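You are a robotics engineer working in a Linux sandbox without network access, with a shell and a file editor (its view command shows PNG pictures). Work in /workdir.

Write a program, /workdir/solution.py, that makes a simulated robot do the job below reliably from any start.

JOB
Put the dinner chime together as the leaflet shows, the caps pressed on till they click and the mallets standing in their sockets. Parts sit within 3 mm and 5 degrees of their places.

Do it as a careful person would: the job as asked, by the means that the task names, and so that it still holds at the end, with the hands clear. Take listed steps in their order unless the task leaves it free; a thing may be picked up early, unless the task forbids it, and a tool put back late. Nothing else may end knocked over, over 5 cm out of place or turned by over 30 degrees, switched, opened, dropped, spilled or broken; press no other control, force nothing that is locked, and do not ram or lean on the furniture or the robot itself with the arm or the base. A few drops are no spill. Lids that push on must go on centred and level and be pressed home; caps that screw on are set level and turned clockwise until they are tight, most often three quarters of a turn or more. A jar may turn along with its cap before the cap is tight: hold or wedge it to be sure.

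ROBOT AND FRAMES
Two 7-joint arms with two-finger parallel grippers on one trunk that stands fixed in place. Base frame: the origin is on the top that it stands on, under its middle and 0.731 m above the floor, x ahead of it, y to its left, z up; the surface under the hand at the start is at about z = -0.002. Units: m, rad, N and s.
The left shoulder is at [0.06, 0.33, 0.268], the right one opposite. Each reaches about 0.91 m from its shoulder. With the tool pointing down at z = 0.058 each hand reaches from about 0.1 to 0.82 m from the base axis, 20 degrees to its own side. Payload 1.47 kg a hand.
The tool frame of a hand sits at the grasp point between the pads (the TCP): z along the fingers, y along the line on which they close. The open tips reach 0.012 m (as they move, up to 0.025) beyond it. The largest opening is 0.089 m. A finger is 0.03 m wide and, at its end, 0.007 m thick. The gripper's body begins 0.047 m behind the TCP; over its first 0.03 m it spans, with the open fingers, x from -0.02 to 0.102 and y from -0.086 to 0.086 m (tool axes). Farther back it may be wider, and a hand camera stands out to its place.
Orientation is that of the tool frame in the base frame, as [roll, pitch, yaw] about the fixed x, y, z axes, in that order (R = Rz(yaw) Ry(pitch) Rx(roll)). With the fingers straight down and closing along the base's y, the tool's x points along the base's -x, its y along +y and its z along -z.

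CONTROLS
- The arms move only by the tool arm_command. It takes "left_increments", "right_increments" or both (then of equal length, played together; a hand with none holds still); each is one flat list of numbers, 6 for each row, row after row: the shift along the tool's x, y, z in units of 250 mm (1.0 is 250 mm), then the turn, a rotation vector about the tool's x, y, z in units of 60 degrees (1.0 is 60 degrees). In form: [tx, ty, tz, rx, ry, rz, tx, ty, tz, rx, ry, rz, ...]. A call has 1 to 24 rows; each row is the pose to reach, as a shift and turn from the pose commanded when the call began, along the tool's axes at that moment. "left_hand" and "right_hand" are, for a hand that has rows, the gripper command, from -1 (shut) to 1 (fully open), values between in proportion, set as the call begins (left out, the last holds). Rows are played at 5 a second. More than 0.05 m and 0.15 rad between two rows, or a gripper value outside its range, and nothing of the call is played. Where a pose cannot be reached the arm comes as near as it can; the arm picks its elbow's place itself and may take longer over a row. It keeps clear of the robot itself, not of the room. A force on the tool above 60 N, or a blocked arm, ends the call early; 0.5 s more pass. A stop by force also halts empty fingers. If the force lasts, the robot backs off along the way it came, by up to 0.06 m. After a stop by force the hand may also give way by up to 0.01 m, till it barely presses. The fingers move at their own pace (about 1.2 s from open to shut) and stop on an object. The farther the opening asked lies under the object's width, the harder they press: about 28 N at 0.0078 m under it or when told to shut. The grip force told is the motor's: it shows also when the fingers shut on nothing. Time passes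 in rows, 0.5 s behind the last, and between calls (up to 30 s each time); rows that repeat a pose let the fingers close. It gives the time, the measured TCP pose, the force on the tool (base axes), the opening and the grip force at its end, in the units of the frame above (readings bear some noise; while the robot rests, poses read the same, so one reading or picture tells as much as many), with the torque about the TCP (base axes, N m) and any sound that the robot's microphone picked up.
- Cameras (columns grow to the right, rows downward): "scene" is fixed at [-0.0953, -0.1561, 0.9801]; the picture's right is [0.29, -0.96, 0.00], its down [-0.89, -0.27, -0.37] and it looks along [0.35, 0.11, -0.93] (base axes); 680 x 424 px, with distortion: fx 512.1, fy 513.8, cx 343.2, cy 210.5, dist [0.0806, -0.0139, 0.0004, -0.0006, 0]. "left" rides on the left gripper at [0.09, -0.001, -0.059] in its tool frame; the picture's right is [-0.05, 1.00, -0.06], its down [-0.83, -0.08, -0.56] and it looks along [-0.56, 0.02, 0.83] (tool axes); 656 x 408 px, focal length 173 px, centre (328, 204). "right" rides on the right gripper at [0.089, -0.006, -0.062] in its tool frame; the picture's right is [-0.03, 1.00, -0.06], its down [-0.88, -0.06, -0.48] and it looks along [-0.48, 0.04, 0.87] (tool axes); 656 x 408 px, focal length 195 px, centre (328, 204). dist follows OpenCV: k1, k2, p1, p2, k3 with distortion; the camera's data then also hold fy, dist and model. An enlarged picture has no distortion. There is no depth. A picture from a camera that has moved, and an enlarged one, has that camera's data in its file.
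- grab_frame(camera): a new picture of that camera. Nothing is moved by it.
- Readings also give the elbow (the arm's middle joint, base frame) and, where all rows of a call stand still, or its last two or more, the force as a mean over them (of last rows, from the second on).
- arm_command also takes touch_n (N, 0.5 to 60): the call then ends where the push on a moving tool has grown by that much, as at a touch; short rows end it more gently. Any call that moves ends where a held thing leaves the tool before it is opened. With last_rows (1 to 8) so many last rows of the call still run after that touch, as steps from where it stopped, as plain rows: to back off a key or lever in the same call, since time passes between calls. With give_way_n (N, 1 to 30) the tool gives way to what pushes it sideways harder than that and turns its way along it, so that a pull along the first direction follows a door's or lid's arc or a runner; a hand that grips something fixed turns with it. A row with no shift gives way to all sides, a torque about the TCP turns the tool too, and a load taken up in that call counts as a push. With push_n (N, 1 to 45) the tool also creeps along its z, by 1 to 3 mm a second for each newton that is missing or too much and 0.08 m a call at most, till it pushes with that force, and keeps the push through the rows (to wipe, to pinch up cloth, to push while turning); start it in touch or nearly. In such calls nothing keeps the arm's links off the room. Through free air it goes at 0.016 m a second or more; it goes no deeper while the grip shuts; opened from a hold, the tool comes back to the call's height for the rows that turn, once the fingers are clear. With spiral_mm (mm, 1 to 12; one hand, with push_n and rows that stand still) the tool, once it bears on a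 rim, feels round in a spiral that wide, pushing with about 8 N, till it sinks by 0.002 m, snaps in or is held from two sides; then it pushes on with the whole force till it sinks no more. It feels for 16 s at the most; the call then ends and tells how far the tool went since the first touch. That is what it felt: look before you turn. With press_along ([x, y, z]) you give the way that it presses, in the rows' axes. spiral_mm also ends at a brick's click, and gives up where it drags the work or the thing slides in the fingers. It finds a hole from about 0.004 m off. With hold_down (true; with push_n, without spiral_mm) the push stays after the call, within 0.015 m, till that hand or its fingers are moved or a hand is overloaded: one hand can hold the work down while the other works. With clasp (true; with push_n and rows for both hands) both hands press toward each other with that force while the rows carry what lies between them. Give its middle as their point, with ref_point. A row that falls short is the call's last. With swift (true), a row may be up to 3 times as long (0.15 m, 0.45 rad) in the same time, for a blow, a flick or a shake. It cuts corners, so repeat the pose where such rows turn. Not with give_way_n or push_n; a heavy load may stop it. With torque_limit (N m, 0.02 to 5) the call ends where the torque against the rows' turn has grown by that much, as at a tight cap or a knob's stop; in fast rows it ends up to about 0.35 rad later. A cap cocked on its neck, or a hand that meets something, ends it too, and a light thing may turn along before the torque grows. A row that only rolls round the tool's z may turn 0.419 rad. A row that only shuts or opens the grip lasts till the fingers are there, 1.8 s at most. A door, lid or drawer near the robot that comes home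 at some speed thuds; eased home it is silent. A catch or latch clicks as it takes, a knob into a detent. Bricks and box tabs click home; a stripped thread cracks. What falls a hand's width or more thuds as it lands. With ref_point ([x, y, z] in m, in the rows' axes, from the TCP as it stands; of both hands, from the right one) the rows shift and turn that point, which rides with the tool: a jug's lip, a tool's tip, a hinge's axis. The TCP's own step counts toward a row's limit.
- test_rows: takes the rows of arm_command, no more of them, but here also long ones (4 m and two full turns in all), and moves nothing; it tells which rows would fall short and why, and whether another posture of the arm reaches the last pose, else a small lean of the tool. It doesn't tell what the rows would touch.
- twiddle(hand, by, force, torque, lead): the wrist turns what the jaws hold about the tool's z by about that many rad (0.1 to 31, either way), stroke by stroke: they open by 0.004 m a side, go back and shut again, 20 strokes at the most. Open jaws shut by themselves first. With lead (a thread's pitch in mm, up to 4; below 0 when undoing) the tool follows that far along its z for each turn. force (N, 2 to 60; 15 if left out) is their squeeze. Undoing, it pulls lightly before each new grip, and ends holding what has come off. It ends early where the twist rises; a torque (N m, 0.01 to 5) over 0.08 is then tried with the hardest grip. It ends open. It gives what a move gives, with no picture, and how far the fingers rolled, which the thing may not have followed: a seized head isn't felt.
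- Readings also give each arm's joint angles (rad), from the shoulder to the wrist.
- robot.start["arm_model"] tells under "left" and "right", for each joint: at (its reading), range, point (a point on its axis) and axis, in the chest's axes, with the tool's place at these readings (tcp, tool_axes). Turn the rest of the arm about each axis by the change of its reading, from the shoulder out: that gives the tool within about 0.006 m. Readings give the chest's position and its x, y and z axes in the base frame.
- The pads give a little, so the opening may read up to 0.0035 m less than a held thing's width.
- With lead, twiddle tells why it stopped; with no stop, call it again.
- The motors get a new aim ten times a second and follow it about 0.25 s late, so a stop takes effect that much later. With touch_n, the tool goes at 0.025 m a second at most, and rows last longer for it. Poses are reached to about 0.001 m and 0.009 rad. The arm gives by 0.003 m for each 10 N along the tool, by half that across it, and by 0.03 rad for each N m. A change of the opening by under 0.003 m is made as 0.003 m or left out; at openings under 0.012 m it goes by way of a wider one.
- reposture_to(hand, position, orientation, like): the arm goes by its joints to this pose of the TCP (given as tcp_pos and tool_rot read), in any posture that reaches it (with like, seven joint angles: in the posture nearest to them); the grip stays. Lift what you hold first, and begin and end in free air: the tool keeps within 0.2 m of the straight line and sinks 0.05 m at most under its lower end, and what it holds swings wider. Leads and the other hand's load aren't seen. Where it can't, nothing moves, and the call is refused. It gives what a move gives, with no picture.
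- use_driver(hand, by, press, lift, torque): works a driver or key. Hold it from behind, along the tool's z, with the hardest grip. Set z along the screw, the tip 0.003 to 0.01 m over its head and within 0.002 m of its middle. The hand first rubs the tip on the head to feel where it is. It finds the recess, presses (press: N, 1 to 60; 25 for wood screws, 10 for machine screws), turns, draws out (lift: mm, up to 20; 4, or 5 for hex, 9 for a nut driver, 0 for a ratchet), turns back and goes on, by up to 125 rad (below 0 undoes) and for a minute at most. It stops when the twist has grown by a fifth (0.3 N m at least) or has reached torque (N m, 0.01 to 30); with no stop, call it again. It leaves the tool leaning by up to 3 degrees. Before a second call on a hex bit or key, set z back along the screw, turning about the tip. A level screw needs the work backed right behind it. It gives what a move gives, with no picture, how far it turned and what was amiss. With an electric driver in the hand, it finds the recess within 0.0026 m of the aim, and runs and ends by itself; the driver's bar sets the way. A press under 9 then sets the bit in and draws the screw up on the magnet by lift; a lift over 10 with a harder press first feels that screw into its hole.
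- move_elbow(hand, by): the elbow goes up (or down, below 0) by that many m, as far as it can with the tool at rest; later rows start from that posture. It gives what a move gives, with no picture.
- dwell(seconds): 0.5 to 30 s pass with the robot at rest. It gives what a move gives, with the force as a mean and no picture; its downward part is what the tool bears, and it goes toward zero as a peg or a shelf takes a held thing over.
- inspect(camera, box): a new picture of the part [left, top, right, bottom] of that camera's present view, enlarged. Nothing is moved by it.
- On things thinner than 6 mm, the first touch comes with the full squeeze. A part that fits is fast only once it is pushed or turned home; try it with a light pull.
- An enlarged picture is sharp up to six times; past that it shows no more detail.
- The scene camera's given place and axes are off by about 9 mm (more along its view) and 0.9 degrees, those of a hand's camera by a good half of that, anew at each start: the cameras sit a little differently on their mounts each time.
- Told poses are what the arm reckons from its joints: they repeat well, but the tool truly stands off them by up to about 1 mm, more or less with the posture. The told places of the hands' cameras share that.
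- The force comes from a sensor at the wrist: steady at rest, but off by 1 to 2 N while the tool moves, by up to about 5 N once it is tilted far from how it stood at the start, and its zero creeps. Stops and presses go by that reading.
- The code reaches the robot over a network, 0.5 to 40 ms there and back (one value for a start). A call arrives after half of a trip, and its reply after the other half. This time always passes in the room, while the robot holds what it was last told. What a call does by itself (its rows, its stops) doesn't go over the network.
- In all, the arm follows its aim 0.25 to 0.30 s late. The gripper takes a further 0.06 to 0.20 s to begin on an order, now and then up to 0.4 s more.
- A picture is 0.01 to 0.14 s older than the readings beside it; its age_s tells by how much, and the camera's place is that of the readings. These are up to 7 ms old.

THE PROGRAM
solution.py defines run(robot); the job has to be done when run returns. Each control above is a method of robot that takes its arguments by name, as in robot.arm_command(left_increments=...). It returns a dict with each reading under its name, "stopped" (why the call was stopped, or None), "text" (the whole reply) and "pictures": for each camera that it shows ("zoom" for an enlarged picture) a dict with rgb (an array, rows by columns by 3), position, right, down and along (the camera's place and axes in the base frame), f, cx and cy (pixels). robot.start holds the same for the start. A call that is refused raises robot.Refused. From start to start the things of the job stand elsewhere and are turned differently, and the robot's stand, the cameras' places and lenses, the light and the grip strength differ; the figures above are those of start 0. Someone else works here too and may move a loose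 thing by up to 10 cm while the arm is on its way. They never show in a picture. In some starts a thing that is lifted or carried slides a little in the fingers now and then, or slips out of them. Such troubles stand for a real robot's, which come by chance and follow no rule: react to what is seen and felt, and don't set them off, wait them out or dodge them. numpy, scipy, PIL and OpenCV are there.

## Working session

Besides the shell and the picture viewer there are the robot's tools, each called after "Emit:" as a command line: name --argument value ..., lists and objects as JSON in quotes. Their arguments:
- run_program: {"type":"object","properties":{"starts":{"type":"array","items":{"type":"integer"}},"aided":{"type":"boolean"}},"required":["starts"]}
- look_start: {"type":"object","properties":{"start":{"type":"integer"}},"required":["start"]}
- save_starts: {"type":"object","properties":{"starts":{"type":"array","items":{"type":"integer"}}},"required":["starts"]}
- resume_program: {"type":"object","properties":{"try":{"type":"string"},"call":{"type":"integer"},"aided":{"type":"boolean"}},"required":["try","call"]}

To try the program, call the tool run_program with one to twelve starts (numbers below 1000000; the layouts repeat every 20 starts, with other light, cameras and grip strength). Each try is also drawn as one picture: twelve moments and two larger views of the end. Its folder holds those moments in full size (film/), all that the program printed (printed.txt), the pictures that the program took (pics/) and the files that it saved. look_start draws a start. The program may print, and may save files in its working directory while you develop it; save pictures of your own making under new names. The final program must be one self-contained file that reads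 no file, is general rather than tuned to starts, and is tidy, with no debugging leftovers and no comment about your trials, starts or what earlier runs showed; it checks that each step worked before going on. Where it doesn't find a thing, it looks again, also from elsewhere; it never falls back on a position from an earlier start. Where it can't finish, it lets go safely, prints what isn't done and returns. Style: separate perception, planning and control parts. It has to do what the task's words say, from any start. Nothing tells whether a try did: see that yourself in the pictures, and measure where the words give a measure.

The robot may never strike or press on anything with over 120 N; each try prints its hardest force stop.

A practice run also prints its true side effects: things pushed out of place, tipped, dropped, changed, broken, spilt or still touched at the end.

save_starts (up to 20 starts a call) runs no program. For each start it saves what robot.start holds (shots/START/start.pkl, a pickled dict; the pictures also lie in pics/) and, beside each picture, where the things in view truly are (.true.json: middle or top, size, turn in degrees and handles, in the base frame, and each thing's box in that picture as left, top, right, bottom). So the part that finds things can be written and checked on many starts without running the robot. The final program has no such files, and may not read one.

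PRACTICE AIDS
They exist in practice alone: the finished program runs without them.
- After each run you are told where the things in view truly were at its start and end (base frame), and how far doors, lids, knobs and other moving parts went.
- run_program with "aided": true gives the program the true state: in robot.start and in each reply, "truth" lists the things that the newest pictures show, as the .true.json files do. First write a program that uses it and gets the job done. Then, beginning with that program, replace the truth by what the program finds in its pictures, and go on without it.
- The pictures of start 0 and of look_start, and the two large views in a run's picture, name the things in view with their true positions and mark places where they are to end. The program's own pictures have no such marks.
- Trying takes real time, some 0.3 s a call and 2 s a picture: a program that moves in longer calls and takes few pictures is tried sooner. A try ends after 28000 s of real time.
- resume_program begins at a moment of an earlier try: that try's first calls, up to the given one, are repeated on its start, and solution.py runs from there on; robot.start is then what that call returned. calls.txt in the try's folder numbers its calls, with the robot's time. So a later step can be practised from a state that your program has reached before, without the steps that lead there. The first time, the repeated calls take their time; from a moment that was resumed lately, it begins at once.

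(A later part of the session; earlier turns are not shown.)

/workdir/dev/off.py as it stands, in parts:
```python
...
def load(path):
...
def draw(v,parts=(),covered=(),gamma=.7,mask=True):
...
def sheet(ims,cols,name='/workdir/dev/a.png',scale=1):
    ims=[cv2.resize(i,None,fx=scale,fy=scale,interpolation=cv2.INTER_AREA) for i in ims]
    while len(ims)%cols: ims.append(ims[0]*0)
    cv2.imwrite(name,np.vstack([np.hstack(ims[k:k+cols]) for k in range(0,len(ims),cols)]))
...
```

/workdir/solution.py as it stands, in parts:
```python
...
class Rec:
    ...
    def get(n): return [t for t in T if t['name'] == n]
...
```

```bash
cd /workdir; cat dev/src/20_obstacles.py; cat dev/off.py; cat dev/lib0.py; cat dev/t1.py
```

```text
# =============================================================================
# Perception: what else stands about
# =============================================================================

def standing_things(views, table):
    """Points on the edges of whatever stands on the work top, where the views agree on them."""
    step = 4 * MM
    heights = table + np.arange(0, 0.34, 6 * MM)
    area = ((0.1, -0.75), (0.8, 0.7))
    shades = [cv2.GaussianBlur(np.log(view.image.mean(2) + 15), (0, 0), view.f / 300) for view in views]

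    def mean(image):
        return cv2.blur(image, (7, 7))

    agreement = []
    for z in heights:
        grid = level_grid(*area, z, step)
        total, squares, count = 0, 0, 0
        for view, shade in zip(views, shades):
            flat, seen = view.sample(shade, grid)
            drop = view.eye.p[2] - z
            seen &= np.linalg.norm(grid[..., :2] - view.eye.p[:2], axis=-1) < 3.5 * drop
            seen = cv2.erode(seen.astype(np.uint8), np.ones((7, 7)))
            slope = np.dstack([cv2.Sobel(flat, cv2.CV_32F, *d) for d in ((1, 0), (0, 1))]) / 8
            slope *= (seen / np.sqrt(mean((slope ** 2).sum(2)) + 0.012 ** 2))[..., None]
            total, squares, count = total + slope, squares + (slope ** 2).sum(2), count + seen.astype(np.float32)
        shared = ((total ** 2).sum(2) - squares) / np.maximum(count * (count - 1), 12)
        agreement.append(np.where(shared > 0.3, mean(shared), 0))
    agreement = np.array(agreement)
    layer, row, column = np.nonzero(agreement > 0.3)
    points = np.column_stack([grid[row, column, :2], heights[layer]])
    merit = agreement[layer, row, column]
    votes, chances = np.zeros((2, len(points)))
    for view in views:
        seen = in_sight(view, points)
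        u, v = view.project(points[seen]).round().astype(int).T
        best = np.zeros(view.open.shape, np.float32)
        np.maximum.at(best, (v, u), merit[seen])
        chances += seen
        votes[seen] += merit[seen] > 0.9 * cv2.dilate(best, np.ones((5, 5)))[v, u]
    points = points[(votes >= 0.6 * chances) & (points[:, 2] > table + 0.03)]
    return points[cKDTree(points).query_ball_point(points, 0.02, return_length=True) >= 8]


def in_sight(view, points):
    u, v = view.project(points).round().astype(int).T
    inside = (u >= 0) & (u < view.open.shape[1]) & (v >= 0) & (v < view.open.shape[0])
    inside[inside] = view.open[v[inside], u[inside]] > 0
    return inside


def tray_woodwork(views, table, tall):
    """Points on the pale wooden rims, rails and rests of the trays."""
    found = []
    for height in (12 * MM * tall, 21 * MM * tall):
        grid = level_grid(*WORK_AREA, table + height, 2.5 * MM)
        pale = np.array([view.tint_at('yellow', grid) for view in views])
        found.append(grid[((pale > 0.05).sum(0) >= 2) & ~(pale < 0.04).any(0)])
    return np.concatenate(found)


import pickle, glob, time, sys, warnings
src=''.join(open(f).read() for f in sorted(glob.glob('/workdir/dev/src/[0-8]*.py')))
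open('/workdir/dev/sol.py','w').write(src)
sys.path.insert(0,'/workdir/dev')
from sol import *
def load(path):
    d=pickle.load(open(path,'rb')); cams={}; views=[]
    for side,(Rm,tm,f) in d['mount'].items():
        pic=dict(right=Rm[:,0],down=Rm[:,1],along=Rm[:,2],position=tm,f=f,rgb=np.zeros((408,656,3)))
        cams[side]=Camera(pic,Pose(np.zeros(3),np.eye(3)))
    for e in d['log']:
        if 'read' not in e: continue
        s=e['side']; r=e['read'][s]
        tool=Pose(np.array(r[s+'_tcp_pos']),Rotation.from_euler('xyz',r[s+'_tool_rot']).as_matrix())
        v=View(e['pic'],cams[s],tool,r[s+'_width']); v.tag=e['tag']; v.side=s; views.append(v)
    return d,cams,views
def draw(v,parts=(),covered=(),gamma=.7,mask=True):
    im=(255*np.clip(v.rgb/v.camera.white/255,0,1)**gamma).astype(np.uint8)[:,:,::-1].copy()
    if mask: im[cv2.morphologyEx(v.open,cv2.MORPH_GRADIENT,np.ones((2,2)))>0]=(255,0,255)
    for p in parts:
        if p is None: continue
        for st in outline(p,v,covered):
            for q in v.project(p.at(st[0])).round().astype(int):
                if 0<=q[0]<im.shape[1] and 0<=q[1]<im.shape[0]: im[q[1],q[0]]=(0,255,0)
    return im
def sheet(ims,cols,name='/workdir/dev/a.png',scale=1):
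    ims=[cv2.resize(i,None,fx=scale,fy=scale,interpolation=cv2.INTER_AREA) for i in ims]
    while len(ims)%cols: ims.append(ims[0]*0)
    cv2.imwrite(name,np.vstack([np.hstack(ims[k:k+cols]) for k in range(0,len(ims),cols)]))
def yaw(p): return np.degrees(np.arctan2(p.R[1,0],p.R[0,0]))
np.set_printoptions(suppress=True,linewidth=200,precision=3)
import numpy as np, cv2, pickle, json
from scipy.spatial.transform import Rotation as Rot

def down(yaw=0.0):
    # yaw: heading of the camera's look direction (tool -x) in the base frame
    return Rot.from_euler('z', yaw).as_matrix() @ np.diag([-1., 1., -1.])

class Arm:
    def __init__(s, robot, side):
        s.robot, s.side = robot, side
        s.take(robot.start)
        s.cp, s.cR = s.p.copy(), s.R.copy()
    def take(s, r):
        s.r = r
        if s.side + '_tcp_pos' in r:
            s.p = np.array(r[s.side + '_tcp_pos'], float)
            s.R = Rot.from_euler('xyz', r[s.side + '_tool_rot']).as_matrix()
    def move(s, p=None, R=None, hand=None, step=0.045, hold=0, **kw):
        p = s.cp if p is None else np.array(p, float)
        R = s.cR if R is None else R
        while True:
            d = s.cR.T @ (p - s.cp); w = Rot.from_matrix(s.cR.T @ R).as_rotvec()
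            n = max(1, int(np.ceil(max(np.linalg.norm(d) / step, np.linalg.norm(w) / 0.14))))
            m = min(n, 24 - hold)
            rows = [np.r_[d * k / n / 0.25, w * k / n / (np.pi / 3)] for k in list(range(1, m + 1)) + [m] * hold]
            a = {s.side + '_increments': [float(x) for x in np.ravel(rows)]}
            if hand is not None: a[s.side + '_hand'] = hand
            r = s.robot.arm_command(**a, **kw)
            s.take(r)
            s.cp = s.cp + s.cR @ d * m / n; s.cR = s.cR @ Rot.from_rotvec(w * m / n).as_matrix()
            if r['stopped']:
                s.cp, s.cR = s.p.copy(), s.R.copy()
                return r
            if m == n: return r

def tilt(yaw, t):
    # t>0: fingers point toward the camera's side (the camera goes up)
    return down(yaw) @ Rot.from_euler('y', t).as_matrix()

class Rec:
    def __init__(s, robot, arms):
        s.robot, s.arms, s.log = robot, arms, []
        s.mount = {}
        for a in arms.values():
            pic = robot.start['pictures'][a.side]
            Rc = np.c_[pic['right'], pic['down'], pic['along']]
            s.mount[a.side] = (a.R.T @ Rc, a.R.T @ (pic['position'] - a.p), pic['f'])
    def shot(s, side, P=None, k=1, tag=''):
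        a = s.arms[side]
        if P is None:
            r = s.robot.grab_frame(camera=side); pic = r['pictures'][side]
        else:
            Rm, tm, f = s.mount[side]
            q = Rm.T @ (a.R.T @ (np.array(P) - a.p) - tm)
            u = 328 + f * q[0] / q[2]; v = 204 + f * q[1] / q[2]
            u = np.clip(u, 328 / k, 656 - 328 / k); v = np.clip(v, 204 / k, 408 - 204 / k)
            r = s.robot.inspect(camera=side, box=[int(u - 328 / k), int(v - 204 / k), int(u + 328 / k), int(v + 204 / k)])
            pic = r['pictures']['zoom']
        s.log.append(dict(tag=tag, side=side, pic=pic, read={x: {k: v for k, v in b.r.items() if k.startswith(x)} for x, b in s.arms.items()}, truth=r.get('truth')))
    def save(s, name='rec.pkl'):
        pickle.dump(dict(log=s.log, mount=s.mount, truth=s.robot.start.get('truth')), open(name, 'wb'))
from off import *
for s in map(int,sys.argv[1:]):
    t0=time.time()
    d,cams,views=load(f'../runs/007_start{s}/rec.pkl')
    T=d['truth']; tb=[t for t in T if t['name']=='chime box'][0]; h=[t for t in T if t['name']=='chime mallet'][0]['size'][2]/.16
    print('==',s,tb['centre'][:2],tb['yaw'],round(tb['size'][0]/.244,3),'top',round(tb['foot_top_z'][0]*1000+44*h,1),'h',round(h,3))
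    for side in('left','right'):
        if s in(5,6) and side=='right': continue
        vs=[v for v in views if v.side==side]
        cams[side].balance([v for v in vs if v.tag=='wide'][1])
        for v in vs: v.refresh()
        b0=find_box([v for v in vs if v.tag=='wide'][1])
        cal=[v for v in vs if v.tag=='cal']; hints=[find_box(v) for v in cal]
        print(side,'white',cams[side].white,'wide',b0 and round(b0.match,2),[b and round(b.match,2) for b in hints])
        cal,hints=zip(*[(v,b) for v,b in zip(cal,hints) if b])
        box=fit(hints[0],cal,(.02,.02,.02,0,0,.1,.1,0),(2*MM,2*MM,1*MM),camera=cams[side],hints=hints)
        for v in vs: v.refresh()
        print('   ',box.p*1000,round(yaw(box),2),round(box.wide,4),round(box.match,2),cams[side].error*1000)
        kit=replace(box,tall=h); table=box.p[2]-.044*h
        for v in [v for v in vs if v.tag=='side']:
            def err(p,name,c=None):
                e=min(((p.p if c is None else c)-t['centre'] for t in T if name in t['name']),key=np.linalg.norm); return f'{p.match:.2f}{np.round(e*1000).astype(int)}'
            if side=='left': print('    bars',[[err(b,c+' spot') for b in find_bars(v,c,kit,table+.02)] for c in BAR_LENGTH])
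            else:
                print('    caps',[err(c,'cap') for c in find_caps(v,kit,table+.011)])
                print('    mal',[(err(m,'chime mallet',m.at((0,0,80))),round(float(m.tall),3)) for m in find_mallets(v,replace(kit,tall=1),table+.019)])
    pickle.dump(({k:(c.error,c.white) for k,c in cams.items()},kit),open(f'cal{s}.pkl','wb'))
    print('t',round(time.time()-t0))
```

```bash
cd /workdir; cat solution.py; ls runs/007_start1 runs/006_start0; python -c "
import pickle
d=pickle.load(open('shots/0/start.pkl','rb'))
for k,v in d.items():
    if k not in('pictures',): print(k, str(v)[:1500])
"
```

```text
import numpy as np, cv2, pickle, json
from scipy.spatial.transform import Rotation as Rot

def down(yaw=0.0):
    # yaw: heading of the camera's look direction (tool -x) in the base frame
    return Rot.from_euler('z', yaw).as_matrix() @ np.diag([-1., 1., -1.])

class Arm:
    def __init__(s, robot, side):
        s.robot, s.side = robot, side
        s.take(robot.start)
        s.cp, s.cR = s.p.copy(), s.R.copy()
    def take(s, r):
        s.r = r
        if s.side + '_tcp_pos' in r:
            s.p = np.array(r[s.side + '_tcp_pos'], float)
            s.R = Rot.from_euler('xyz', r[s.side + '_tool_rot']).as_matrix()
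    def move(s, p=None, R=None, hand=None, step=0.045, hold=0, **kw):
        p = s.cp if p is None else np.array(p, float)
        R = s.cR if R is None else R
        while True:
            d = s.cR.T @ (p - s.cp); w = Rot.from_matrix(s.cR.T @ R).as_rotvec()
            n = max(1, int(np.ceil(max(np.linalg.norm(d) / step, np.linalg.norm(w) / 0.14))))
            m = min(n, 24 - hold)
            rows = [np.r_[d * k / n / 0.25, w * k / n / (np.pi / 3)] for k in list(range(1, m + 1)) + [m] * hold]
            a = {s.side + '_increments': [float(x) for x in np.ravel(rows)]}
            if hand is not None: a[s.side + '_hand'] = hand
            r = s.robot.arm_command(**a, **kw)
            s.take(r)
            s.cp = s.cp + s.cR @ d * m / n; s.cR = s.cR @ Rot.from_rotvec(w * m / n).as_matrix()
            if r['stopped']:
                s.cp, s.cR = s.p.copy(), s.R.copy()
                return r
            if m == n: return r

def tilt(yaw, t):
    # t>0: fingers point toward the camera's side (the camera goes up)
    return down(yaw) @ Rot.from_euler('y', t).as_matrix()

class Rec:
    def __init__(s, robot, arms):
        s.robot, s.arms, s.log = robot, arms, []
        s.mount = {}
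        for a in arms.values():
            pic = robot.start['pictures'][a.side]
            Rc = np.c_[pic['right'], pic['down'], pic['along']]
            s.mount[a.side] = (a.R.T @ Rc, a.R.T @ (pic['position'] - a.p), pic['f'])
    def shot(s, side, P=None, k=1, tag=''):
        a = s.arms[side]
        if P is None:
            r = s.robot.grab_frame(camera=side); pic = r['pictures'][side]
        else:
            Rm, tm, f = s.mount[side]
            q = Rm.T @ (a.R.T @ (np.array(P) - a.p) - tm)
            u = 328 + f * q[0] / q[2]; v = 204 + f * q[1] / q[2]
            u = np.clip(u, 328 / k, 656 - 328 / k); v = np.clip(v, 204 / k, 408 - 204 / k)
            r = s.robot.inspect(camera=side, box=[int(u - 328 / k), int(v - 204 / k), int(u + 328 / k), int(v + 204 / k)])
            pic = r['pictures']['zoom']
        s.log.append(dict(tag=tag, side=side, pic=pic, read={x: {k: v for k, v in b.r.items() if k.startswith(x)} for x, b in s.arms.items()}, truth=r.get('truth')))
    def save(s, name='rec.pkl'):
        pickle.dump(dict(log=s.log, mount=s.mount, truth=s.robot.start.get('truth')), open(name, 'wb'))

def run(robot):
    L, Rr = Arm(robot, 'left'), Arm(robot, 'right')
    rec = Rec(robot, dict(left=L, right=Rr))
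    T = robot.start['truth']
    def get(n): return [t for t in T if t['name'] == n]
    c = np.array(get('chime box')[0]['centre']); c[2] = 0.04
    def go(a, p, R, **kw):
        r = a.move(p, R, hold=2, **kw)
        if r['stopped'] or any('reach' in k for k in r): print(a.side, p, r['text'][-400:])
    d = np.radians
    for a, sg in ((Rr, -1), (L, 1)):
        go(a, [0.36, sg * 0.3, 0.3], tilt(d(sg * 25), d(15)))
        rec.shot(a.side, tag='wide')
        rec.shot(a.side, [0.3, sg * 0.28, 0], 1.6, 'side')
    for a, sg in ((L, 1), (Rr, -1)):
        go(a, [0.33, sg * 0.02, 0.3], tilt(d(sg * 5), d(0)))
        rec.shot(a.side, tag='wide')
        if sg > 0: rec.shot(a.side, get('leaflet')[0]['centre'], 1.7, 'leaf')
        for h, z, t in ((10, 0.24, 0), (80, 0.22, 25), (170, 0.26, 0), (100, 0.24, -20)):
            R = tilt(d(sg * h), d(t))
            look = R @ np.array([-np.sin(d(14)), 0, np.cos(d(14))])
            p = c - look * z - R @ np.array([0.09, 0, -0.06])
            go(a, p, R)
            rec.shot(a.side, c, 1.8, 'cal')
        go(a, [0.3, sg * 0.2, 0.25], tilt(d(sg * 150), d(5)))
        rec.shot(a.side, tag='wide')
        rec.shot(a.side, [0.3, sg * 0.25, 0], 1.5, 'side')
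        go(a, [0.33, sg * 0.4, 0.25], tilt(d(sg * 80), d(15)))
        rec.shot(a.side, tag='wide')
        go(a, [0.36, sg * 0.3, 0.3], tilt(d(sg * 25), d(15)))
    if abs(c[0] - 0.324) < 1e-4:
        go(Rr, [0.324, -0.02, 0.1], down(d(-20)))
        for k in range(10):
            go(Rr, [0.324 + 0.0002 * k, -0.02, 0.1], down(d(-20)))
            r = robot.inspect(camera='right', box=[290, 190, 399, 258])
            rec.log.append(dict(tag='q', pic=r['pictures']['zoom'], p=Rr.p, side='right'))
    rec.save()
runs/006_start0:
calls.txt
film
film.png
pics
printed.txt
rec.pkl
solution.py

runs/007_start1:
calls.txt
film
film.png
pics
printed.txt
rec.pkl
solution.py
stopped None
text clock: 0.0
left_tcp_pos: [0.3831, 0.0824, 0.3392]
left_tool_rot: [3.141, 0.0, -3.14]
left_contact_force: [0.0, 0.0, 0.0]
left_moment: [0.0, 0.0, 0.0]
left_width: 0.089
left_finger_force: 0.1
left_joint angles: [0.848, -0.246, -0.169, 1.976, -0.042, 1.408, -2.449]
left_elbow: [0.0528, 0.352, 0.5649]
right_tcp_pos: [0.3924, -0.2451, 0.3212]
right_tool_rot: [3.14, 0.0, 3.141]
right_contact_force: [0.0, 0.0, 0.0]
right_moment: [0.0, 0.0, 0.0]
right_width: 0.089
right_finger_force: 0.1
right_joint angles: [1.11, -0.614, -0.637, 2.199, -0.351, 1.464, -2.538]
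right_elbow: [0.028, -0.4638, 0.5318]
chest position: [0.0001, -0.0, 0.2677]
chest axes: [[1.0, -0.0003, 0.0], [0.0003, 1.0, 0.0], [0.0, 0.0, 1.0]]
clock 0.0
left_tcp_pos [0.3831, 0.0824, 0.3392]
left_tool_rot [3.141, 0.0, -3.14]
left_contact_force [0.0, 0.0, 0.0]
left_moment [0.0, 0.0, 0.0]
left_width 0.089
left_finger_force 0.1
left_joint angles [0.848, -0.246, -0.169, 1.976, -0.042, 1.408, -2.449]
left_elbow [0.0528, 0.352, 0.5649]
right_tcp_pos [0.3924, -0.2451, 0.3212]
right_tool_rot [3.14, 0.0, 3.141]
right_contact_force [0.0, 0.0, 0.0]
right_moment [0.0, 0.0, 0.0]
right_width 0.089
right_finger_force 0.1
right_joint angles [1.11, -0.614, -0.637, 2.199, -0.351, 1.464, -2.538]
right_elbow [0.028, -0.4638, 0.5318]
chest position [0.0001, -0.0, 0.2677]
chest axes [[1.0, -0.0003, 0.0], [0.0003, 1.0, 0.0], [0.0, 0.0, 1.0]]
arm_model {'left': {'at': [0.84806, -0.24679, -0.16895, 1.97641, -0.04136, 1.40848, -2.4494], 'range': [[-3.05433, 3.05433], [-2.02458, 2.05949], [-3.05433, 3.05433], [-0.05236, 3.15905], [-3.05433, 3.05433], [-1.65806, 3.10669], [-3.05433, 3.05433]], 'point': [[0.06, 0.33, 0.0], [0.06, 0.33, 0.0], [0.0127, 0.3837, 0.2842], [0.0525, 0.3519, 0.2968], [0.3247, 0.1311, 0.318], [0.3247, 0.1311, 0.318], [0.3833, 0.0826, 0.221]], 'axis': [[0.0, 0.0, -1.0], [0.75, 0.6615, 0.0], [0.1616, -0.1832, -0.9697], [0.6314, 0.7744, -0.0411], [-0.7607, 0.6288, 0.1614], [0.6371, 0.7708, -0.0003], [0.0, 0.0004, 1.0]], 'slides': [False, False, False, False, False, False, False], 'tcp': [0.3833, 0.0825, 0.0712], 'tool_axes': [[-1.0, -0.0015, 0.0], [-0.0015, 1.0, -0.0004], [0.0, -0.0004, -1.0]]}, 'right': {'at': [1.10951, -0.61418, -0.63705, 2.19946, -0.35099, 1.46433, -2.53719], 'range': [[-3.05433, 3.05433], [-2.02458, 2.05949], [-3.05433, 3.05433], [-0.05236, 3.15905], [-3.05433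, 3.05433], [-1.65806, 3.10669], [-3.05433, 3.05433]], 'point': [[0.06, -0.33, 0.0], [0.06, -0.33, 0.0], [-0.0152, -0.4812, 0.2395], [0.0281, -0.4642, 0.2638], [0.3299, -0.2883, 0.2999], [0.3299, -0.2883, 0.2999], [0.3924, -0.245, 0.2029]], 'axis': [[0.0, 0.0, 1.0], [-0.8955, 0.4451, 0.0], [-0.2565, -0.5161, 0.8172], [-0.5035, 0.7931, 0.3428], [0.8182, 0.5652, -0.1059], [-0.5683, 0.8228, 0.0009], [-0.0003, 0.0009, -1.0]], 'slides': [False, False, False, False, False, False, False], 'tcp': [0.3924, -0.2449, 0.0531], 'tool_axes': [[-
```

View /workdir/start0/pics/000_scene.png

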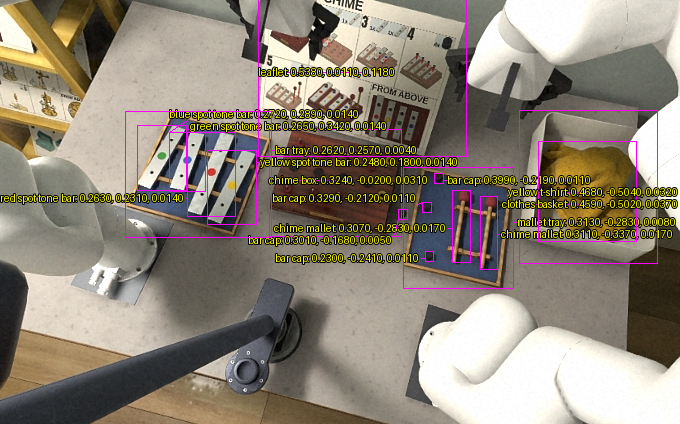

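Emit:
save_starts --starts '[20,40,21,41,61,23,43,26,35,36]'

```text
shots/20: start.pkl, pics/000_scene.true.json, pics/000_right.true.json, pics/000_left.true.json
shots/40: start.pkl, pics/000_scene.true.json, pics/000_right.true.json, pics/000_left.true.json
shots/21: start.pkl, pics/000_scene.true.json, pics/000_right.true.json, pics/000_left.true.json
shots/41: start.pkl, pics/000_scene.true.json, pics/000_right.true.json, pics/000_left.true.json
shots/61: start.pkl, pics/000_scene.true.json, pics/000_right.true.json, pics/000_left.true.json
shots/23: start.pkl, pics/000_scene.true.json, pics/000_right.true.json, pics/000_left.true.json
shots/43: start.pkl, pics/000_scene.true.json, pics/000_right.true.json, pics/000_left.true.json
shots/26: start.pkl, pics/000_scene.true.json, pics/000_right.true.json, pics/000_left.true.json
shots/35: start.pkl, pics/000_scene.true.json, pics/000_right.true.json, pics/000_left.true.json
shots/36: start.pkl, pics/000_scene.true.json, pics/000_right.true.json, pics/000_left.true.json
```

```bash
cd /workdir; python - <<'E'
import json,glob
for s in (0,20,40,1,21,41,61,3,23,43,6,26,15,35,16,36):
    T={}
    for f in glob.glob(f'shots/{s}/pics/*.true.json'):
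        d=json.load(open(f))
        d=d if isinstance(d,list) else d.get('things',d)
        for t in d: T[(t['name'],tuple(t['centre']))]=t
    o=[]
    for (n,c),t in sorted(T.items()):
        if n in('chime box','bar cap','chime mallet','red spot tone bar'): o.append(f"{n.split()[-1]}{list(c)}{'' if n=='bar cap' else t.get('yaw')}"+(str({k:v for k,v in t.items() if k not in('name','centre','size','yaw','box','foot_top_z','pixel_box')}) if n=='bar cap' and s in(1,21,41,61) else ''))
    print(s,' '.join(o))
E
```

```text
0 cap[0.23, -0.241, 0.011] cap[0.301, -0.168, 0.005] cap[0.329, -0.212, 0.011] cap[0.399, -0.219, 0.011] box[0.324, -0.02, 0.031]-86.0 mallet[0.307, -0.283, 0.017]-85.0 mallet[0.311, -0.337, 0.017]-85.0 bar[0.263, 0.231, 0.014]92.0
20 cap[0.23, -0.241, 0.011] cap[0.301, -0.168, 0.005] cap[0.329, -0.212, 0.011] cap[0.399, -0.219, 0.011] box[0.324, -0.02, 0.031]-86.0 mallet[0.307, -0.283, 0.017]-85.0 mallet[0.311, -0.337, 0.017]-85.0 bar[0.263, 0.231, 0.014]92.0
40 cap[0.23, -0.241, 0.011] cap[0.301, -0.168, 0.005] cap[0.329, -0.212, 0.011] cap[0.399, -0.219, 0.011] box[0.324, -0.02, 0.031]-86.0 mallet[0.307, -0.283, 0.017]-85.0 mallet[0.311, -0.337, 0.017]-85.0 bar[0.263, 0.231, 0.014]92.0
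1 cap[0.204, -0.286, 0.006]{'tilt': 89} cap[0.278, -0.142, 0.006]{'tilt': 0} cap[0.341, -0.162, 0.006]{'tilt': 0} cap[0.454, -0.237, 0.012]{'tilt': 0} box[0.258, 0.034, 0.036]-173.0 mallet[0.388, -0.33, 0.018]-90.0 mallet[0.388, -0.276, 0.018]-90.0 bar[0.367, 0.414, 0.016]-92.0
21 cap[0.227, -0.292, 0.006]{'tilt': 89} cap[0.278, -0.142, 0.006]{'tilt': 0} cap[0.341, -0.162, 0.006]{'tilt': 0} cap[0.454, -0.237, 0.012]{'tilt': 0} box[0.258, 0.034, 0.036]-173.0 mallet[0.388, -0.33, 0.018]-90.0 mallet[0.388, -0.276, 0.018]-90.0 bar[0.367, 0.414, 0.016]-92.0
41 cap[0.24, -0.291, 0.006]{'tilt': 90} cap[0.278, -0.142, 0.006]{'tilt': 0} cap[0.341, -0.162, 0.006]{'tilt': 0} cap[0.454, -0.237, 0.012]{'tilt': 0} box[0.258, 0.034, 0.036]-173.0 mallet[0.388, -0.33, 0.018]-90.0 mallet[0.388, -0.276, 0.018]-90.0 bar[0.367, 0.414, 0.016]-92.0
61 cap[0.207, -0.269, 0.006]{'tilt': 89} cap[0.277, -0.142, 0.006]{'tilt': 0} cap[0.341, -0.162, 0.006]{'tilt': 0} cap[0.454, -0.237, 0.012]{'tilt': 0} box[0.258, 0.034, 0.036]-173.0 mallet[0.387, -0.33, 0.018]-91.0 mallet[0.388, -0.276, 0.018]-91.0 bar[0.367, 0.414, 0.016]-92.0
3 cap[0.209, -0.136, 0.002] cap[0.271, -0.153, 0.008] cap[0.385, -0.139, 0.008] cap[0.44, -0.168, 0.008] box[0.255, 0.074, 0.031]-85.0 mallet[0.346, -0.239, 0.014]-93.0 mallet[0.347, -0.205, 0.014]-92.0 bar[0.355, 0.43, 0.014]-83.0
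23 cap[0.209, -0.136, 0.002] cap[0.271, -0.153, 0.008] cap[0.385, -0.139, 0.008] cap[0.44, -0.168, 0.008] box[0.255, 0.074, 0.031]-85.0 mallet[0.346, -0.239, 0.014]-93.0 mallet[0.347, -0.205, 0.014]-92.0 bar[0.355, 0.43, 0.014]-83.0
43 cap[0.209, -0.136, 0.002] cap[0.271, -0.153, 0.008] cap[0.385, -0.139, 0.008] cap[0.44, -0.168, 0.008] box[0.255, 0.074, 0.031]-85.0 mallet[0.346, -0.239, 0.014]-93.0 mallet[0.347, -0.205, 0.014]-92.0 bar[0.355, 0.43, 0.014]-83.0
6 cap[0.171, -0.329, 0.006] cap[0.216, -0.327, 0.006] cap[0.264, -0.268, 0.0] cap[0.347, -0.352, 0.006] box[0.274, -0.091, 0.029]-95.0 mallet[0.24, -0.448, 0.011]-94.0 mallet[0.244, -0.393, 0.011]-94.0 bar[0.304, 0.176, 0.01]78.0
26 cap[0.171, -0.329, 0.006] cap[0.216, -0.327, 0.006] cap[0.264, -0.268, 0.0] cap[0.347, -0.352, 0.006] box[0.274, -0.091, 0.029]-95.0 mallet[0.24, -0.448, 0.011]-94.0 mallet[0.244, -0.393, 0.011]-94.0 bar[0.304, 0.176, 0.01]78.0
15 cap[0.147, -0.29, 0.004] cap[0.207, -0.211, 0.004] cap[0.315, -0.192, 0.004] cap[0.355, -0.266, 0.01] box[0.287, -0.051, 0.029]-79.0 mallet[0.298, -0.335, 0.016]-84.0 mallet[0.303, -0.386, 0.016]-84.0 bar[0.256, 0.187, 0.014]-89.0
35 cap[0.147, -0.29, 0.004] cap[0.207, -0.211, 0.004] cap[0.315, -0.192, 0.004] cap[0.355, -0.266, 0.01] box[0.287, -0.051, 0.029]-79.0 mallet[0.298, -0.335, 0.016]-84.0 mallet[0.303, -0.386, 0.016]-84.0 bar[0.256, 0.187, 0.014]-89.0
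16 cap[0.091, -0.21, 0.006] cap[0.097, -0.128, 0.006] cap[0.268, -0.16, 0.011] cap[0.339, -0.186, 0.011] box[0.179, 0.064, 0.031]106.0 mallet[0.236, -0.249, 0.017]-104.0 mallet[0.236, -0.215, 0.017]-101.0 bar[0.248, 0.313, 0.015]88.0
36 cap[0.091, -0.21, 0.006] cap[0.097, -0.128, 0.006] cap[0.268, -0.16, 0.011] cap[0.339, -0.186, 0.011] box[0.179, 0.064, 0.031]106.0 mallet[0.236, -0.249, 0.017]-104.0 mallet[0.236, -0.215, 0.017]-101.0 bar[0.248, 0.313, 0.015]88.0
```

```bash
cd /workdir/dev; python - <<'E'
import pickle,numpy as np
np.set_printoptions(suppress=True,precision=2,linewidth=200)
for s in list(range(17))+[18,19,20,40,21,41,26,35,36]:
    d=pickle.load(open(f'../shots/{s}/start.pkl','rb'))
    print(s,*[np.array(d[k]) for k in('left_tcp_pos','left_joint angles','right_tcp_pos','right_joint angles')])
for s in (0,5):
    d=pickle.load(open(f'../runs/007_start{s}/rec.pkl','rb')); last=None
    for e in d['log']:
        if 'read' not in e: continue
        k=e['side']; r=e['read'][k]; q=r[k+'_joint angles']
        if q!=last: print(s,k,e['tag'],np.array(r[k+'_tcp_pos']),np.array(q),np.array(r[k+'_elbow']))
        last=q
E
```

```text
0 [0.38 0.08 0.34] [ 0.85 -0.25 -0.17  1.98 -0.04  1.41 -2.45] [ 0.39 -0.25  0.32] [ 1.11 -0.61 -0.64  2.2  -0.35  1.46 -2.54]
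1 [0.43 0.16 0.29] [ 0.84 -0.24 -0.37  2.08 -0.09  1.28 -2.63] [ 0.4  -0.23  0.28] [ 1.12 -0.54 -0.67  2.27 -0.34  1.32 -2.53]
2 [0.43 0.16 0.29] [ 0.85 -0.26 -0.39  2.12 -0.1   1.26 -2.63] [ 0.38 -0.1   0.3 ] [ 0.86 -0.31 -0.21  2.14 -0.07  1.31 -2.46]
3 [0.35 0.18 0.33] [ 0.88 -0.55 -0.3   2.24 -0.16  1.44 -2.5 ] [ 0.38 -0.08  0.35] [ 0.75 -0.22 -0.07  1.91 -0.02  1.45 -2.46]
4 [0.36 0.15 0.36] [ 1.09 -0.49 -0.42  2.09 -0.19  1.51 -2.41] [ 0.39 -0.24  0.27] [ 1.1  -0.6  -0.68  2.33 -0.38  1.32 -2.53]
5 [0.38 0.09 0.33] [ 0.8  -0.26 -0.14  2.01 -0.04  1.39 -2.46] [ 0.48 -0.43  0.27] [-1.12 -0.21  0.82  2.06  0.16  1.23  2.78]
6 [ 0.46 -0.05  0.26] [ 0.48  0.27  0.32  1.63 -0.09  1.25 -2.32] [ 0.42 -0.5   0.3 ] [-1.1  -0.34  0.58  2.12  0.19  1.31  2.54]
7 [0.37 0.12 0.34] [ 0.89 -0.34 -0.24  2.05 -0.08  1.43 -2.47] [ 0.47 -0.21  0.25] [ 1.69 -0.57 -1.17  2.12 -0.54  1.31 -2.4 ]
8 [0.38 0.09 0.34] [ 0.84 -0.27 -0.17  2.   -0.05  1.41 -2.46] [ 0.34 -0.19  0.36] [ 1.06 -0.6  -0.41  2.15 -0.23  1.56 -2.42]
9 [0.37 0.12 0.3 ] [ 0.76 -0.36 -0.14  2.19 -0.06  1.31 -2.51] [ 0.39 -0.25  0.34] [ 1.11 -0.62 -0.62  2.14 -0.35  1.53 -2.54]
10 [0.39 0.06 0.29] [ 0.61 -0.18  0.08  2.06  0.02  1.26 -2.46] [ 0.44 -0.34  0.26] [ 1.37 -0.86 -1.04  2.21 -0.72  1.49 -2.54]
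11 [0.36 0.14 0.33] [ 0.78 -0.42 -0.18  2.15 -0.07  1.41 -2.52] [ 0.41 -0.22  0.31] [ 1.13 -0.51 -0.65  2.18 -0.31  1.39 -2.54]
12 [0.42 0.2  0.29] [ 0.84 -0.37 -0.42  2.19 -0.15  1.29 -2.65] [ 0.45 -0.12  0.27] [ 0.65 -0.12 -0.15  2.05 -0.02  1.21 -2.63]
13 [0.42 0.19 0.27] [ 1.26 -0.45 -0.76  2.21 -0.32  1.28 -2.5 ] [ 0.44 -0.16  0.26] [ 1.17 -0.26 -0.67  2.17 -0.17  1.18 -2.56]
14 [0.39 0.06 0.33] [ 0.61 -0.18  0.08  1.94  0.02  1.38 -2.46] [ 0.38 -0.27  0.31] [ 1.07 -0.71 -0.63  2.28 -0.4   1.48 -2.53]
15 [0.46 0.05 0.23] [ 0.4   0.07  0.22  1.96 -0.02  1.12 -2.52] [ 0.36 -0.29  0.33] [ 1.06 -0.8  -0.61  2.26 -0.42  1.58 -2.54]
16 [0.38 0.26 0.31] [ 1.17 -0.74 -0.68  2.25 -0.44  1.5  -2.48] [ 0.44 -0.13  0.29] [ 0.78 -0.15 -0.28  2.03 -0.04  1.26 -2.62]
18 [0.38 0.09 0.3 ] [ 0.76 -0.25 -0.1   2.08 -0.03  1.31 -2.47] [ 0.43 -0.24  0.3 ] [ 1.52 -0.72 -0.96  2.14 -0.57  1.49 -2.39]
19 [0.39 0.05 0.3 ] [ 0.59 -0.15  0.12  2.    0.02  1.28 -2.44] [ 0.39 -0.34  0.33] [ 1.3  -0.95 -0.8   2.17 -0.63  1.71 -2.48]
20 [0.46 0.07 0.26] [ 0.42 -0.01  0.15  1.95  0.    1.2  -2.57] [ 0.37 -0.28  0.34] [ 1.08 -0.73 -0.61  2.2  -0.39  1.57 -2.54]
40 [0.38 0.07 0.35] [ 0.64 -0.21  0.03  1.92  0.01  1.44 -2.48] [ 0.37 -0.27  0.36] [ 1.46 -0.91 -0.74  2.11 -0.57  1.76 -2.31]
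21 [0.43 0.16 0.26] [ 0.83 -0.23 -0.37  2.18 -0.09  1.17 -2.64] [ 0.4  -0.22  0.33] [ 1.13 -0.53 -0.64  2.15 -0.31  1.45 -2.54]
41 [0.35 0.17 0.32] [ 0.87 -0.53 -0.29  2.23 -0.15  1.42 -2.5 ] [ 0.4  -0.24  0.3 ] [ 1.11 -0.58 -0.66  2.25 -0.35  1.38 -2.53]
26 [0.46 0.02 0.35] [ 0.47  0.11  0.2   1.56 -0.02  1.47 -2.47] [ 0.41 -0.49  0.3 ] [-1.05 -0.37  0.53  2.13  0.19  1.33  2.54]
35 [0.38 0.08 0.34] [ 0.77 -0.24 -0.1   1.97 -0.02  1.41 -2.46] [ 0.4  -0.24  0.3 ] [ 1.11 -0.6  -0.66  2.26 -0.36  1.39 -2.53]
36 [0.41 0.22 0.3 ] [ 1.59 -0.77 -0.92  2.16 -0.58  1.52 -2.27] [ 0.38 -0.1   0.3 ] [ 0.85 -0.29 -0.19  2.12 -0.06  1.31 -2.46]
0 right wide [ 0.36 -0.3   0.3 ] [ 0.97 -0.6  -0.74  2.2  -0.2   1.6  -2.33] [ 0.01 -0.46  0.53]
0 left wide [0.36 0.3  0.3 ] [ 0.58 -0.47 -0.47  2.21 -0.05  1.57 -2.51] [-0.    0.4   0.55]
0 left wide [0.33 0.02 0.3 ] [ 0.86 -0.23 -0.01  2.08 -0.    1.29 -2.2 ] [0.05 0.34 0.56]
0 left cal [ 0.36 -0.01  0.21] [ 0.85 -0.04  0.01  2.13  0.    1.05 -2.11] [0.09 0.3  0.56]
0 left cal [0.34 0.08 0.16] [ 0.69 -0.32 -0.13  2.63  0.56  0.73 -1.59] [0.03 0.36 0.56]
0 left cal [ 0.3  -0.02  0.23] [ 0.38 -0.2   0.56  2.21  0.11  1.11  0.7 ] [0.04 0.31 0.56]
0 left cal [ 0.33 -0.05  0.21] [ 0.48  0.31  0.62  1.72 -0.28  1.51 -0.22] [0.16 0.24 0.53]
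0 left wide [0.3  0.2  0.25] [ 0.25 -0.82  0.19  2.65  0.16  1.22 -0.19] [-0.12  0.36  0.51]
0 left wide [0.33 0.4  0.25] [ 0.44 -0.77 -0.69  2.48 -0.21  1.38 -1.78] [-0.08  0.43  0.51]
0 right wide [ 0.33 -0.02  0.3 ] [ 1.28 -0.25 -0.38  2.07 -0.09  1.3  -2.12] [ 0.07 -0.36  0.56]
0 right cal [ 0.36 -0.03  0.21] [ 1.23 -0.14 -0.41  2.23 -0.07  1.05 -2.11] [ 0.08 -0.33  0.56]
0 right cal [ 0.34 -0.12  0.16] [ 1.   -0.46 -0.55  2.7   0.28  0.72 -1.46] [ 0.04 -0.42  0.55]
0 right cal [ 0.3  -0.03  0.23] [ 0.62 -0.29  0.26  2.32  0.08  1.1   0.67] [ 0.02 -0.34  0.56]
0 right cal [0.33 0.01 0.21] [ 0.69  0.15  0.3   1.88 -0.18  1.44 -0.35] [ 0.12 -0.26  0.55]
0 right wide [ 0.3  -0.2   0.25] [ 0.47 -0.81  0.02  2.66  0.02  1.2  -0.04] [-0.1  -0.41  0.51]
0 right wide [ 0.33 -0.4   0.25] [ 0.66 -0.93 -0.83  2.47 -0.38  1.44 -1.59] [-0.09 -0.49  0.47]
5 right wide [ 0.36 -0.3   0.3 ] [-1.2  -0.74  0.86  2.16  0.52  1.78  3.06] [ 0.03 -0.15  0.51]
5 left wide [0.36 0.3  0.3 ] [ 0.55 -0.46 -0.44  2.2  -0.04  1.57 -2.53] [-0.    0.39  0.55]
5 left wide [0.33 0.02 0.3 ] [ 0.83 -0.23  0.02  2.08  0.01  1.29 -2.21] [0.05 0.34 0.56]
5 left cal [ 0.29 -0.06  0.21] [ 0.89 -0.02  0.14  2.11  0.    1.06 -1.94] [0.08 0.29 0.56]
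5 left cal [0.28 0.03 0.16] [ 0.78 -0.39  0.03  2.71  0.62  0.64 -1.41] [0.01 0.37 0.56]
5 left cal [ 0.24 -0.06  0.23] [ 0.36 -0.18  0.75  2.17  0.13  1.1   0.87] [0.04 0.3  0.56]
5 left cal [ 0.27 -0.1   0.21] [ 0.5   0.41  0.8   1.65 -0.32  1.56 -0.03] [0.17 0.23 0.52]
5 left wide [0.3  0.2  0.25] [ 0.14 -0.84  0.28  2.65  0.24  1.23 -0.26] [-0.12  0.34  0.5 ]
5 left wide [0.33 0.4  0.25] [ 0.32 -0.72 -0.61  2.49 -0.14  1.36 -1.85] [-0.08  0.41  0.52]
5 right wide [ 0.33 -0.02  0.3 ] [-1.58 -1.82  0.5   1.91  1.47  2.66  2.96] [ 0.09 -0.03  0.24]
5 right cal [ 0.33 -0.02  0.3 ] [-1.58 -1.82  0.5   1.91  1.47  2.66  2.96] [ 0.09 -0.04  0.24]
5 right cal [ 0.33 -0.03  0.29] [-1.62 -1.84  0.5   1.96  1.47  2.7   3.06] [ 0.1  -0.04  0.23]
5 right cal [ 0.33 -0.03  0.29] [-1.62 -1.84  0.5   1.95  1.47  2.7   3.06] [ 0.1  -0.04  0.23]
5 right cal [ 0.32 -0.03  0.29] [-1.61 -1.89  0.46  2.02  1.49  2.71  2.89] [ 0.09 -0.04  0.22]
5 right wide [ 0.35 -0.03  0.29] [-1.61 -1.81  0.56  1.92  1.52  2.66  3.06] [ 0.1  -0.04  0.24]
5 right wide [0.45 0.13 0.3 ] [-2.1  -1.24  0.74  0.4   2.18  2.37  2.85] [ 0.22 -0.12  0.4 ]
```

```bash
cd /workdir/dev; python - <<'E'
from off import *
ims=[]
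for r in ('005','006'):
    d,cams,views=load(f'../runs/{r}_start0/rec.pkl')
    print(r,[(i,v.tag,v.side,round(v.f)) for i,v in enumerate(views)])
E
```

```text
005 [(0, 'tall', 'left', 1036), (1, 'short', 'left', 1036), (2, 'tall', 'left', 1030), (3, 'short', 'left', 1036), (4, 'hole', 'left', 1036), (5, 'hole', 'left', 1036), (6, 'held', 'left', 345), (7, 'held', 'left', 345), (8, 'held', 'left', 345), (9, 'held', 'left', 345), (10, 'held', 'left', 345), (11, 'cap', 'right', 1172), (12, 'cap', 'right', 1165), (13, 'capheld', 'right', 971), (14, 'capheld', 'right', 971), (15, 'capheld', 'right', 971), (16, 'capheld', 'right', 972), (17, 'mallet', 'right', 781), (18, 'mallet', 'right', 781), (19, 'finger', 'left', 602), (20, 'finger', 'left', 517)]
006 [(0, 'capheld', 'right', 971), (1, 'capheld', 'right', 978), (2, 'capheld', 'right', 971), (3, 'capheld', 'right', 972), (4, 'capheld', 'right', 972), (5, 'capheld', 'right', 972), (6, 'capheld', 'right', 978), (7, 'mal', 'right', 391), (8, 'mal', 'right', 391), (9, 'mal', 'right', 781), (10, 'mal', 'right', 781), (11, 'mal', 'right', 293)]
```

```bash
cd /workdir/dev; python - <<'E'
from off import *
d,cams,v5=load(f'../runs/005_start0/rec.pkl')
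d,cams,v6=load(f'../runs/006_start0/rec.pkl')
sheet([draw(v,gamma=.55) for v in (v5[6],v5[8],v5[11],v5[12],v6[0],v6[2],v6[7],v6[9],v6[11])],3,scale=.8)
E
```

```text
(no output)
```

View /workdir/dev/a.png

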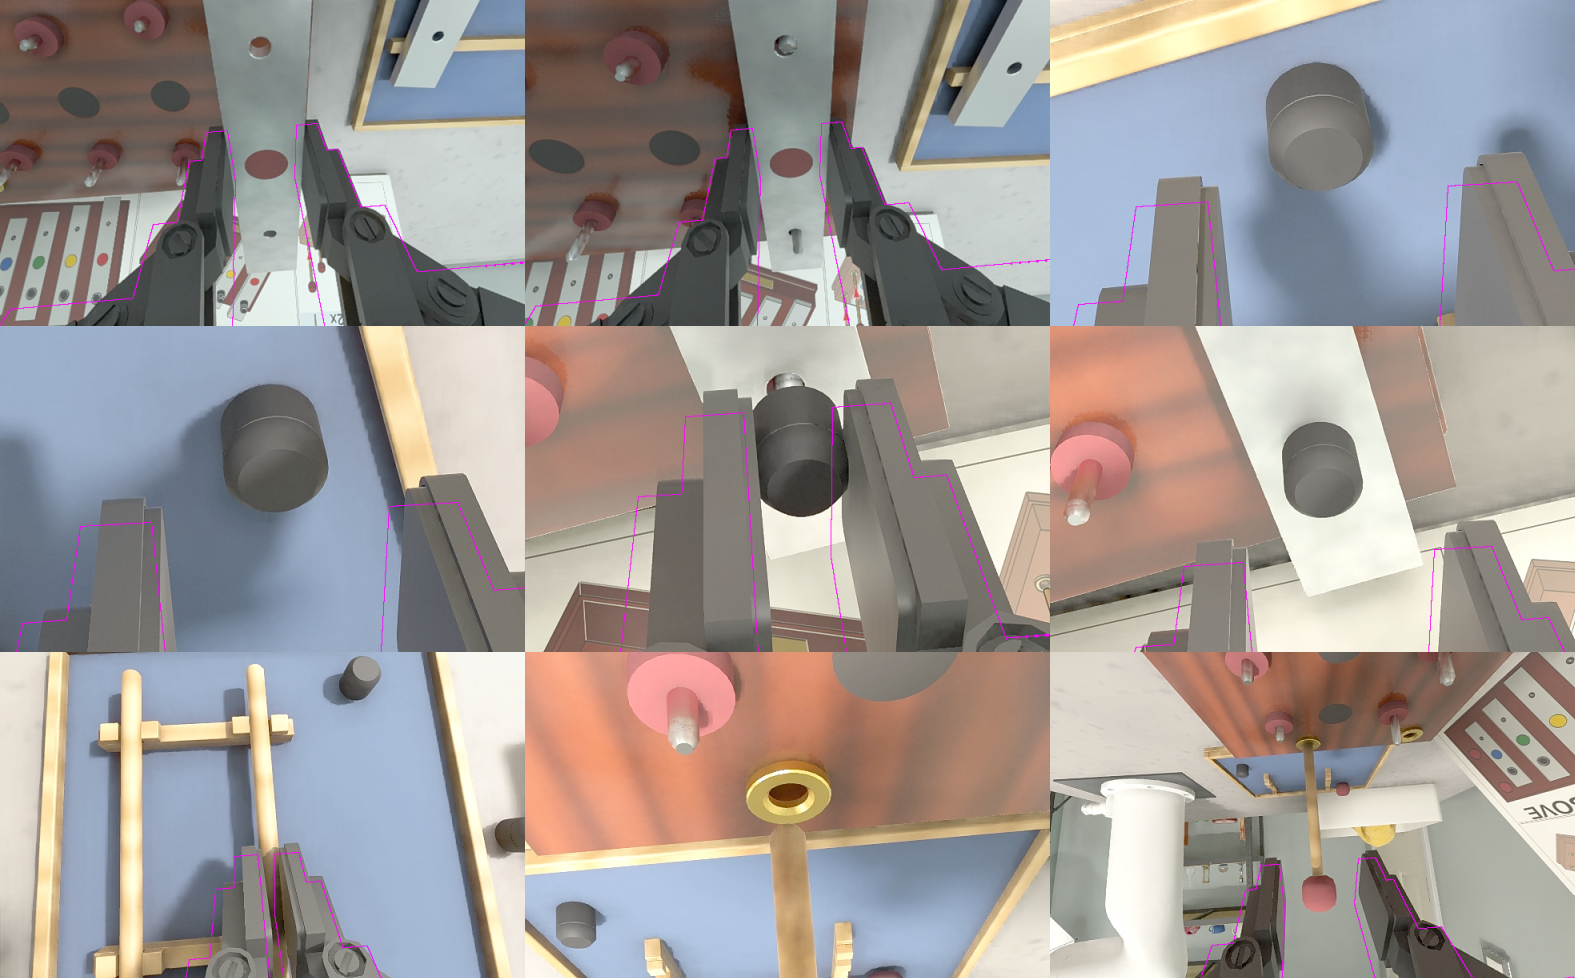

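```bash
cd /workdir/dev; cat t3.py; python - <<'E'
import pickle
d=pickle.load(open('../runs/007_start1/rec.pkl','rb'))
for t in d['truth']:
    if t['name'] in('leaflet','clothes basket','bar cap','mallet tray'): print(t)
for e in d['log'][-4:]:
    print([t['centre'] for t in e['truth'] or [] if t['name']=='bar cap'])
print([t for t in d['truth'] if t['name'] in('chime mallet','red spot tone bar','chime box')])
import numpy, scipy, cv2, sys; print(numpy.__version__, scipy.__version__, cv2.__version__, sys.version)
E
```

```text
from off import *
ims=[]
for s in (0,1,2,3,4,7,8,9):
    cal,kit=pickle.load(open(f'cal{s}.pkl','rb'))
    d,cams,views=load(f'../runs/007_start{s}/rec.pkl')
    for k,c in cams.items(): c.error,c.white=cal[k]
    for v in views: v.refresh()
    t0=time.time(); table=kit.p[2]-.044*kit.tall
    P=standing_things([v for v in views if v.tag=='wide'],table); t1=time.time()
    W=tray_woodwork([v for v in views if v.tag=='side'],table,kit.tall)
    print(s,len(P),len(W),round(t1-t0,1))
    im=np.zeros((320,600,3),np.uint8); px=lambda p:(int(300-p[1]*400),int(330-p[0]*400))
    lut=cv2.applyColorMap(np.arange(256,dtype=np.uint8)[None],cv2.COLORMAP_JET)[0]
    for p in W: cv2.circle(im,px(p),0,(200,200,200))
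    for p in P[np.argsort(P[:,2])]: cv2.circle(im,px(p),1,[int(c) for c in lut[int(p[2]/.35*255)]],-1)
    T={t['name']:t for e in d['log'] for t in (e.get('truth') or [])}
    for n in('leaflet','clothes basket','chime box'):
        t=T[n]; R=turn(UP*t['yaw']*DEG)
        cv2.polylines(im,[np.array([px(t['centre']+R@(np.array(t['size'])*[a,b,0]/2)) for a,b in((1,1),(1,-1),(-1,-1),(-1,1))])],True,(255,0,255))
    ims.append(im)
sheet(ims,2)
{'name': 'bar cap', 'centre': [0.204, -0.286, 0.006], 'size': [0.016, 0.016, 0.017], 'yaw': -104.0, 'tilt': 89, 'foot_top_z': [-0.005, 0.017]}
{'name': 'bar cap', 'centre': [0.278, -0.142, 0.006], 'size': [0.016, 0.016, 0.017], 'yaw': -109.0, 'tilt': 0, 'foot_top_z': [-0.002, 0.015]}
{'name': 'bar cap', 'centre': [0.341, -0.162, 0.006], 'size': [0.016, 0.016, 0.017], 'yaw': 74.0, 'tilt': 0, 'foot_top_z': [-0.002, 0.015]}
{'name': 'bar cap', 'centre': [0.454, -0.237, 0.012], 'size': [0.016, 0.016, 0.017], 'yaw': 97.0, 'tilt': 0, 'foot_top_z': [0.004, 0.021]}
{'name': 'mallet tray', 'centre': [0.396, -0.277, 0.008], 'size': [0.188, 0.248, 0.021], 'yaw': -91.0, 'tilt': 0, 'foot_top_z': [-0.002, 0.019]}
{'name': 'leaflet', 'centre': [0.65, 0.017, 0.149], 'size': [0.418, 0.211, 0.302], 'yaw': -91.0, 'tilt': 0, 'foot_top_z': [-0.002, 0.3]}
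{'name': 'clothes basket', 'centre': [0.507, -0.534, 0.039], 'size': [0.311, 0.231, 0.082], 'yaw': 178.0, 'tilt': 0, 'foot_top_z': [-0.002, 0.08]}
[[0.204, -0.286, 0.006], [0.278, -0.142, 0.006], [0.341, -0.162, 0.006], [0.454, -0.237, 0.012]]
[[0.204, -0.286, 0.006], [0.278, -0.142, 0.006], [0.341, -0.162, 0.006], [0.454, -0.237, 0.012]]
[[0.204, -0.286, 0.006], [0.278, -0.142, 0.006], [0.341, -0.162, 0.006], [0.454, -0.237, 0.012]]
[[0.204, -0.286, 0.006], [0.278, -0.142, 0.006], [0.341, -0.162, 0.006], [0.454, -0.237, 0.012]]
[{'name': 'chime box', 'centre': [0.258, 0.034, 0.036], 'size': [0.241, 0.176, 0.076], 'yaw': -173.0, 'tilt': 0, 'foot_top_z': [-0.002, 0.074]}, {'name': 'red spot tone bar', 'centre': [0.367, 0.414, 0.016], 'size': [0.03, 0.188, 0.009], 'yaw': -92.0, 'tilt': 0, 'foot_top_z': [0.012, 0.02]}, {'name': 'chime mallet', 'centre': [0.388, -0.276, 0.018], 'size': [0.024, 0.024, 0.175], 'yaw': -90.0, 'tilt': 90, 'foot_top_z': [0.004, 0.032]}, {'name': 'chime mallet', 'centre': [0.388, -0.33, 0.018], 'size': [0.024, 0.024, 0.175], 'yaw': -90.0, 'tilt': 90, 'foot_top_z': [0.004, 0.032]}]
2.3.5 1.16.1 4.12.0 3.13.15 (main, Aug  5 2026, 12:25:43) [GCC 15.3.0]
```

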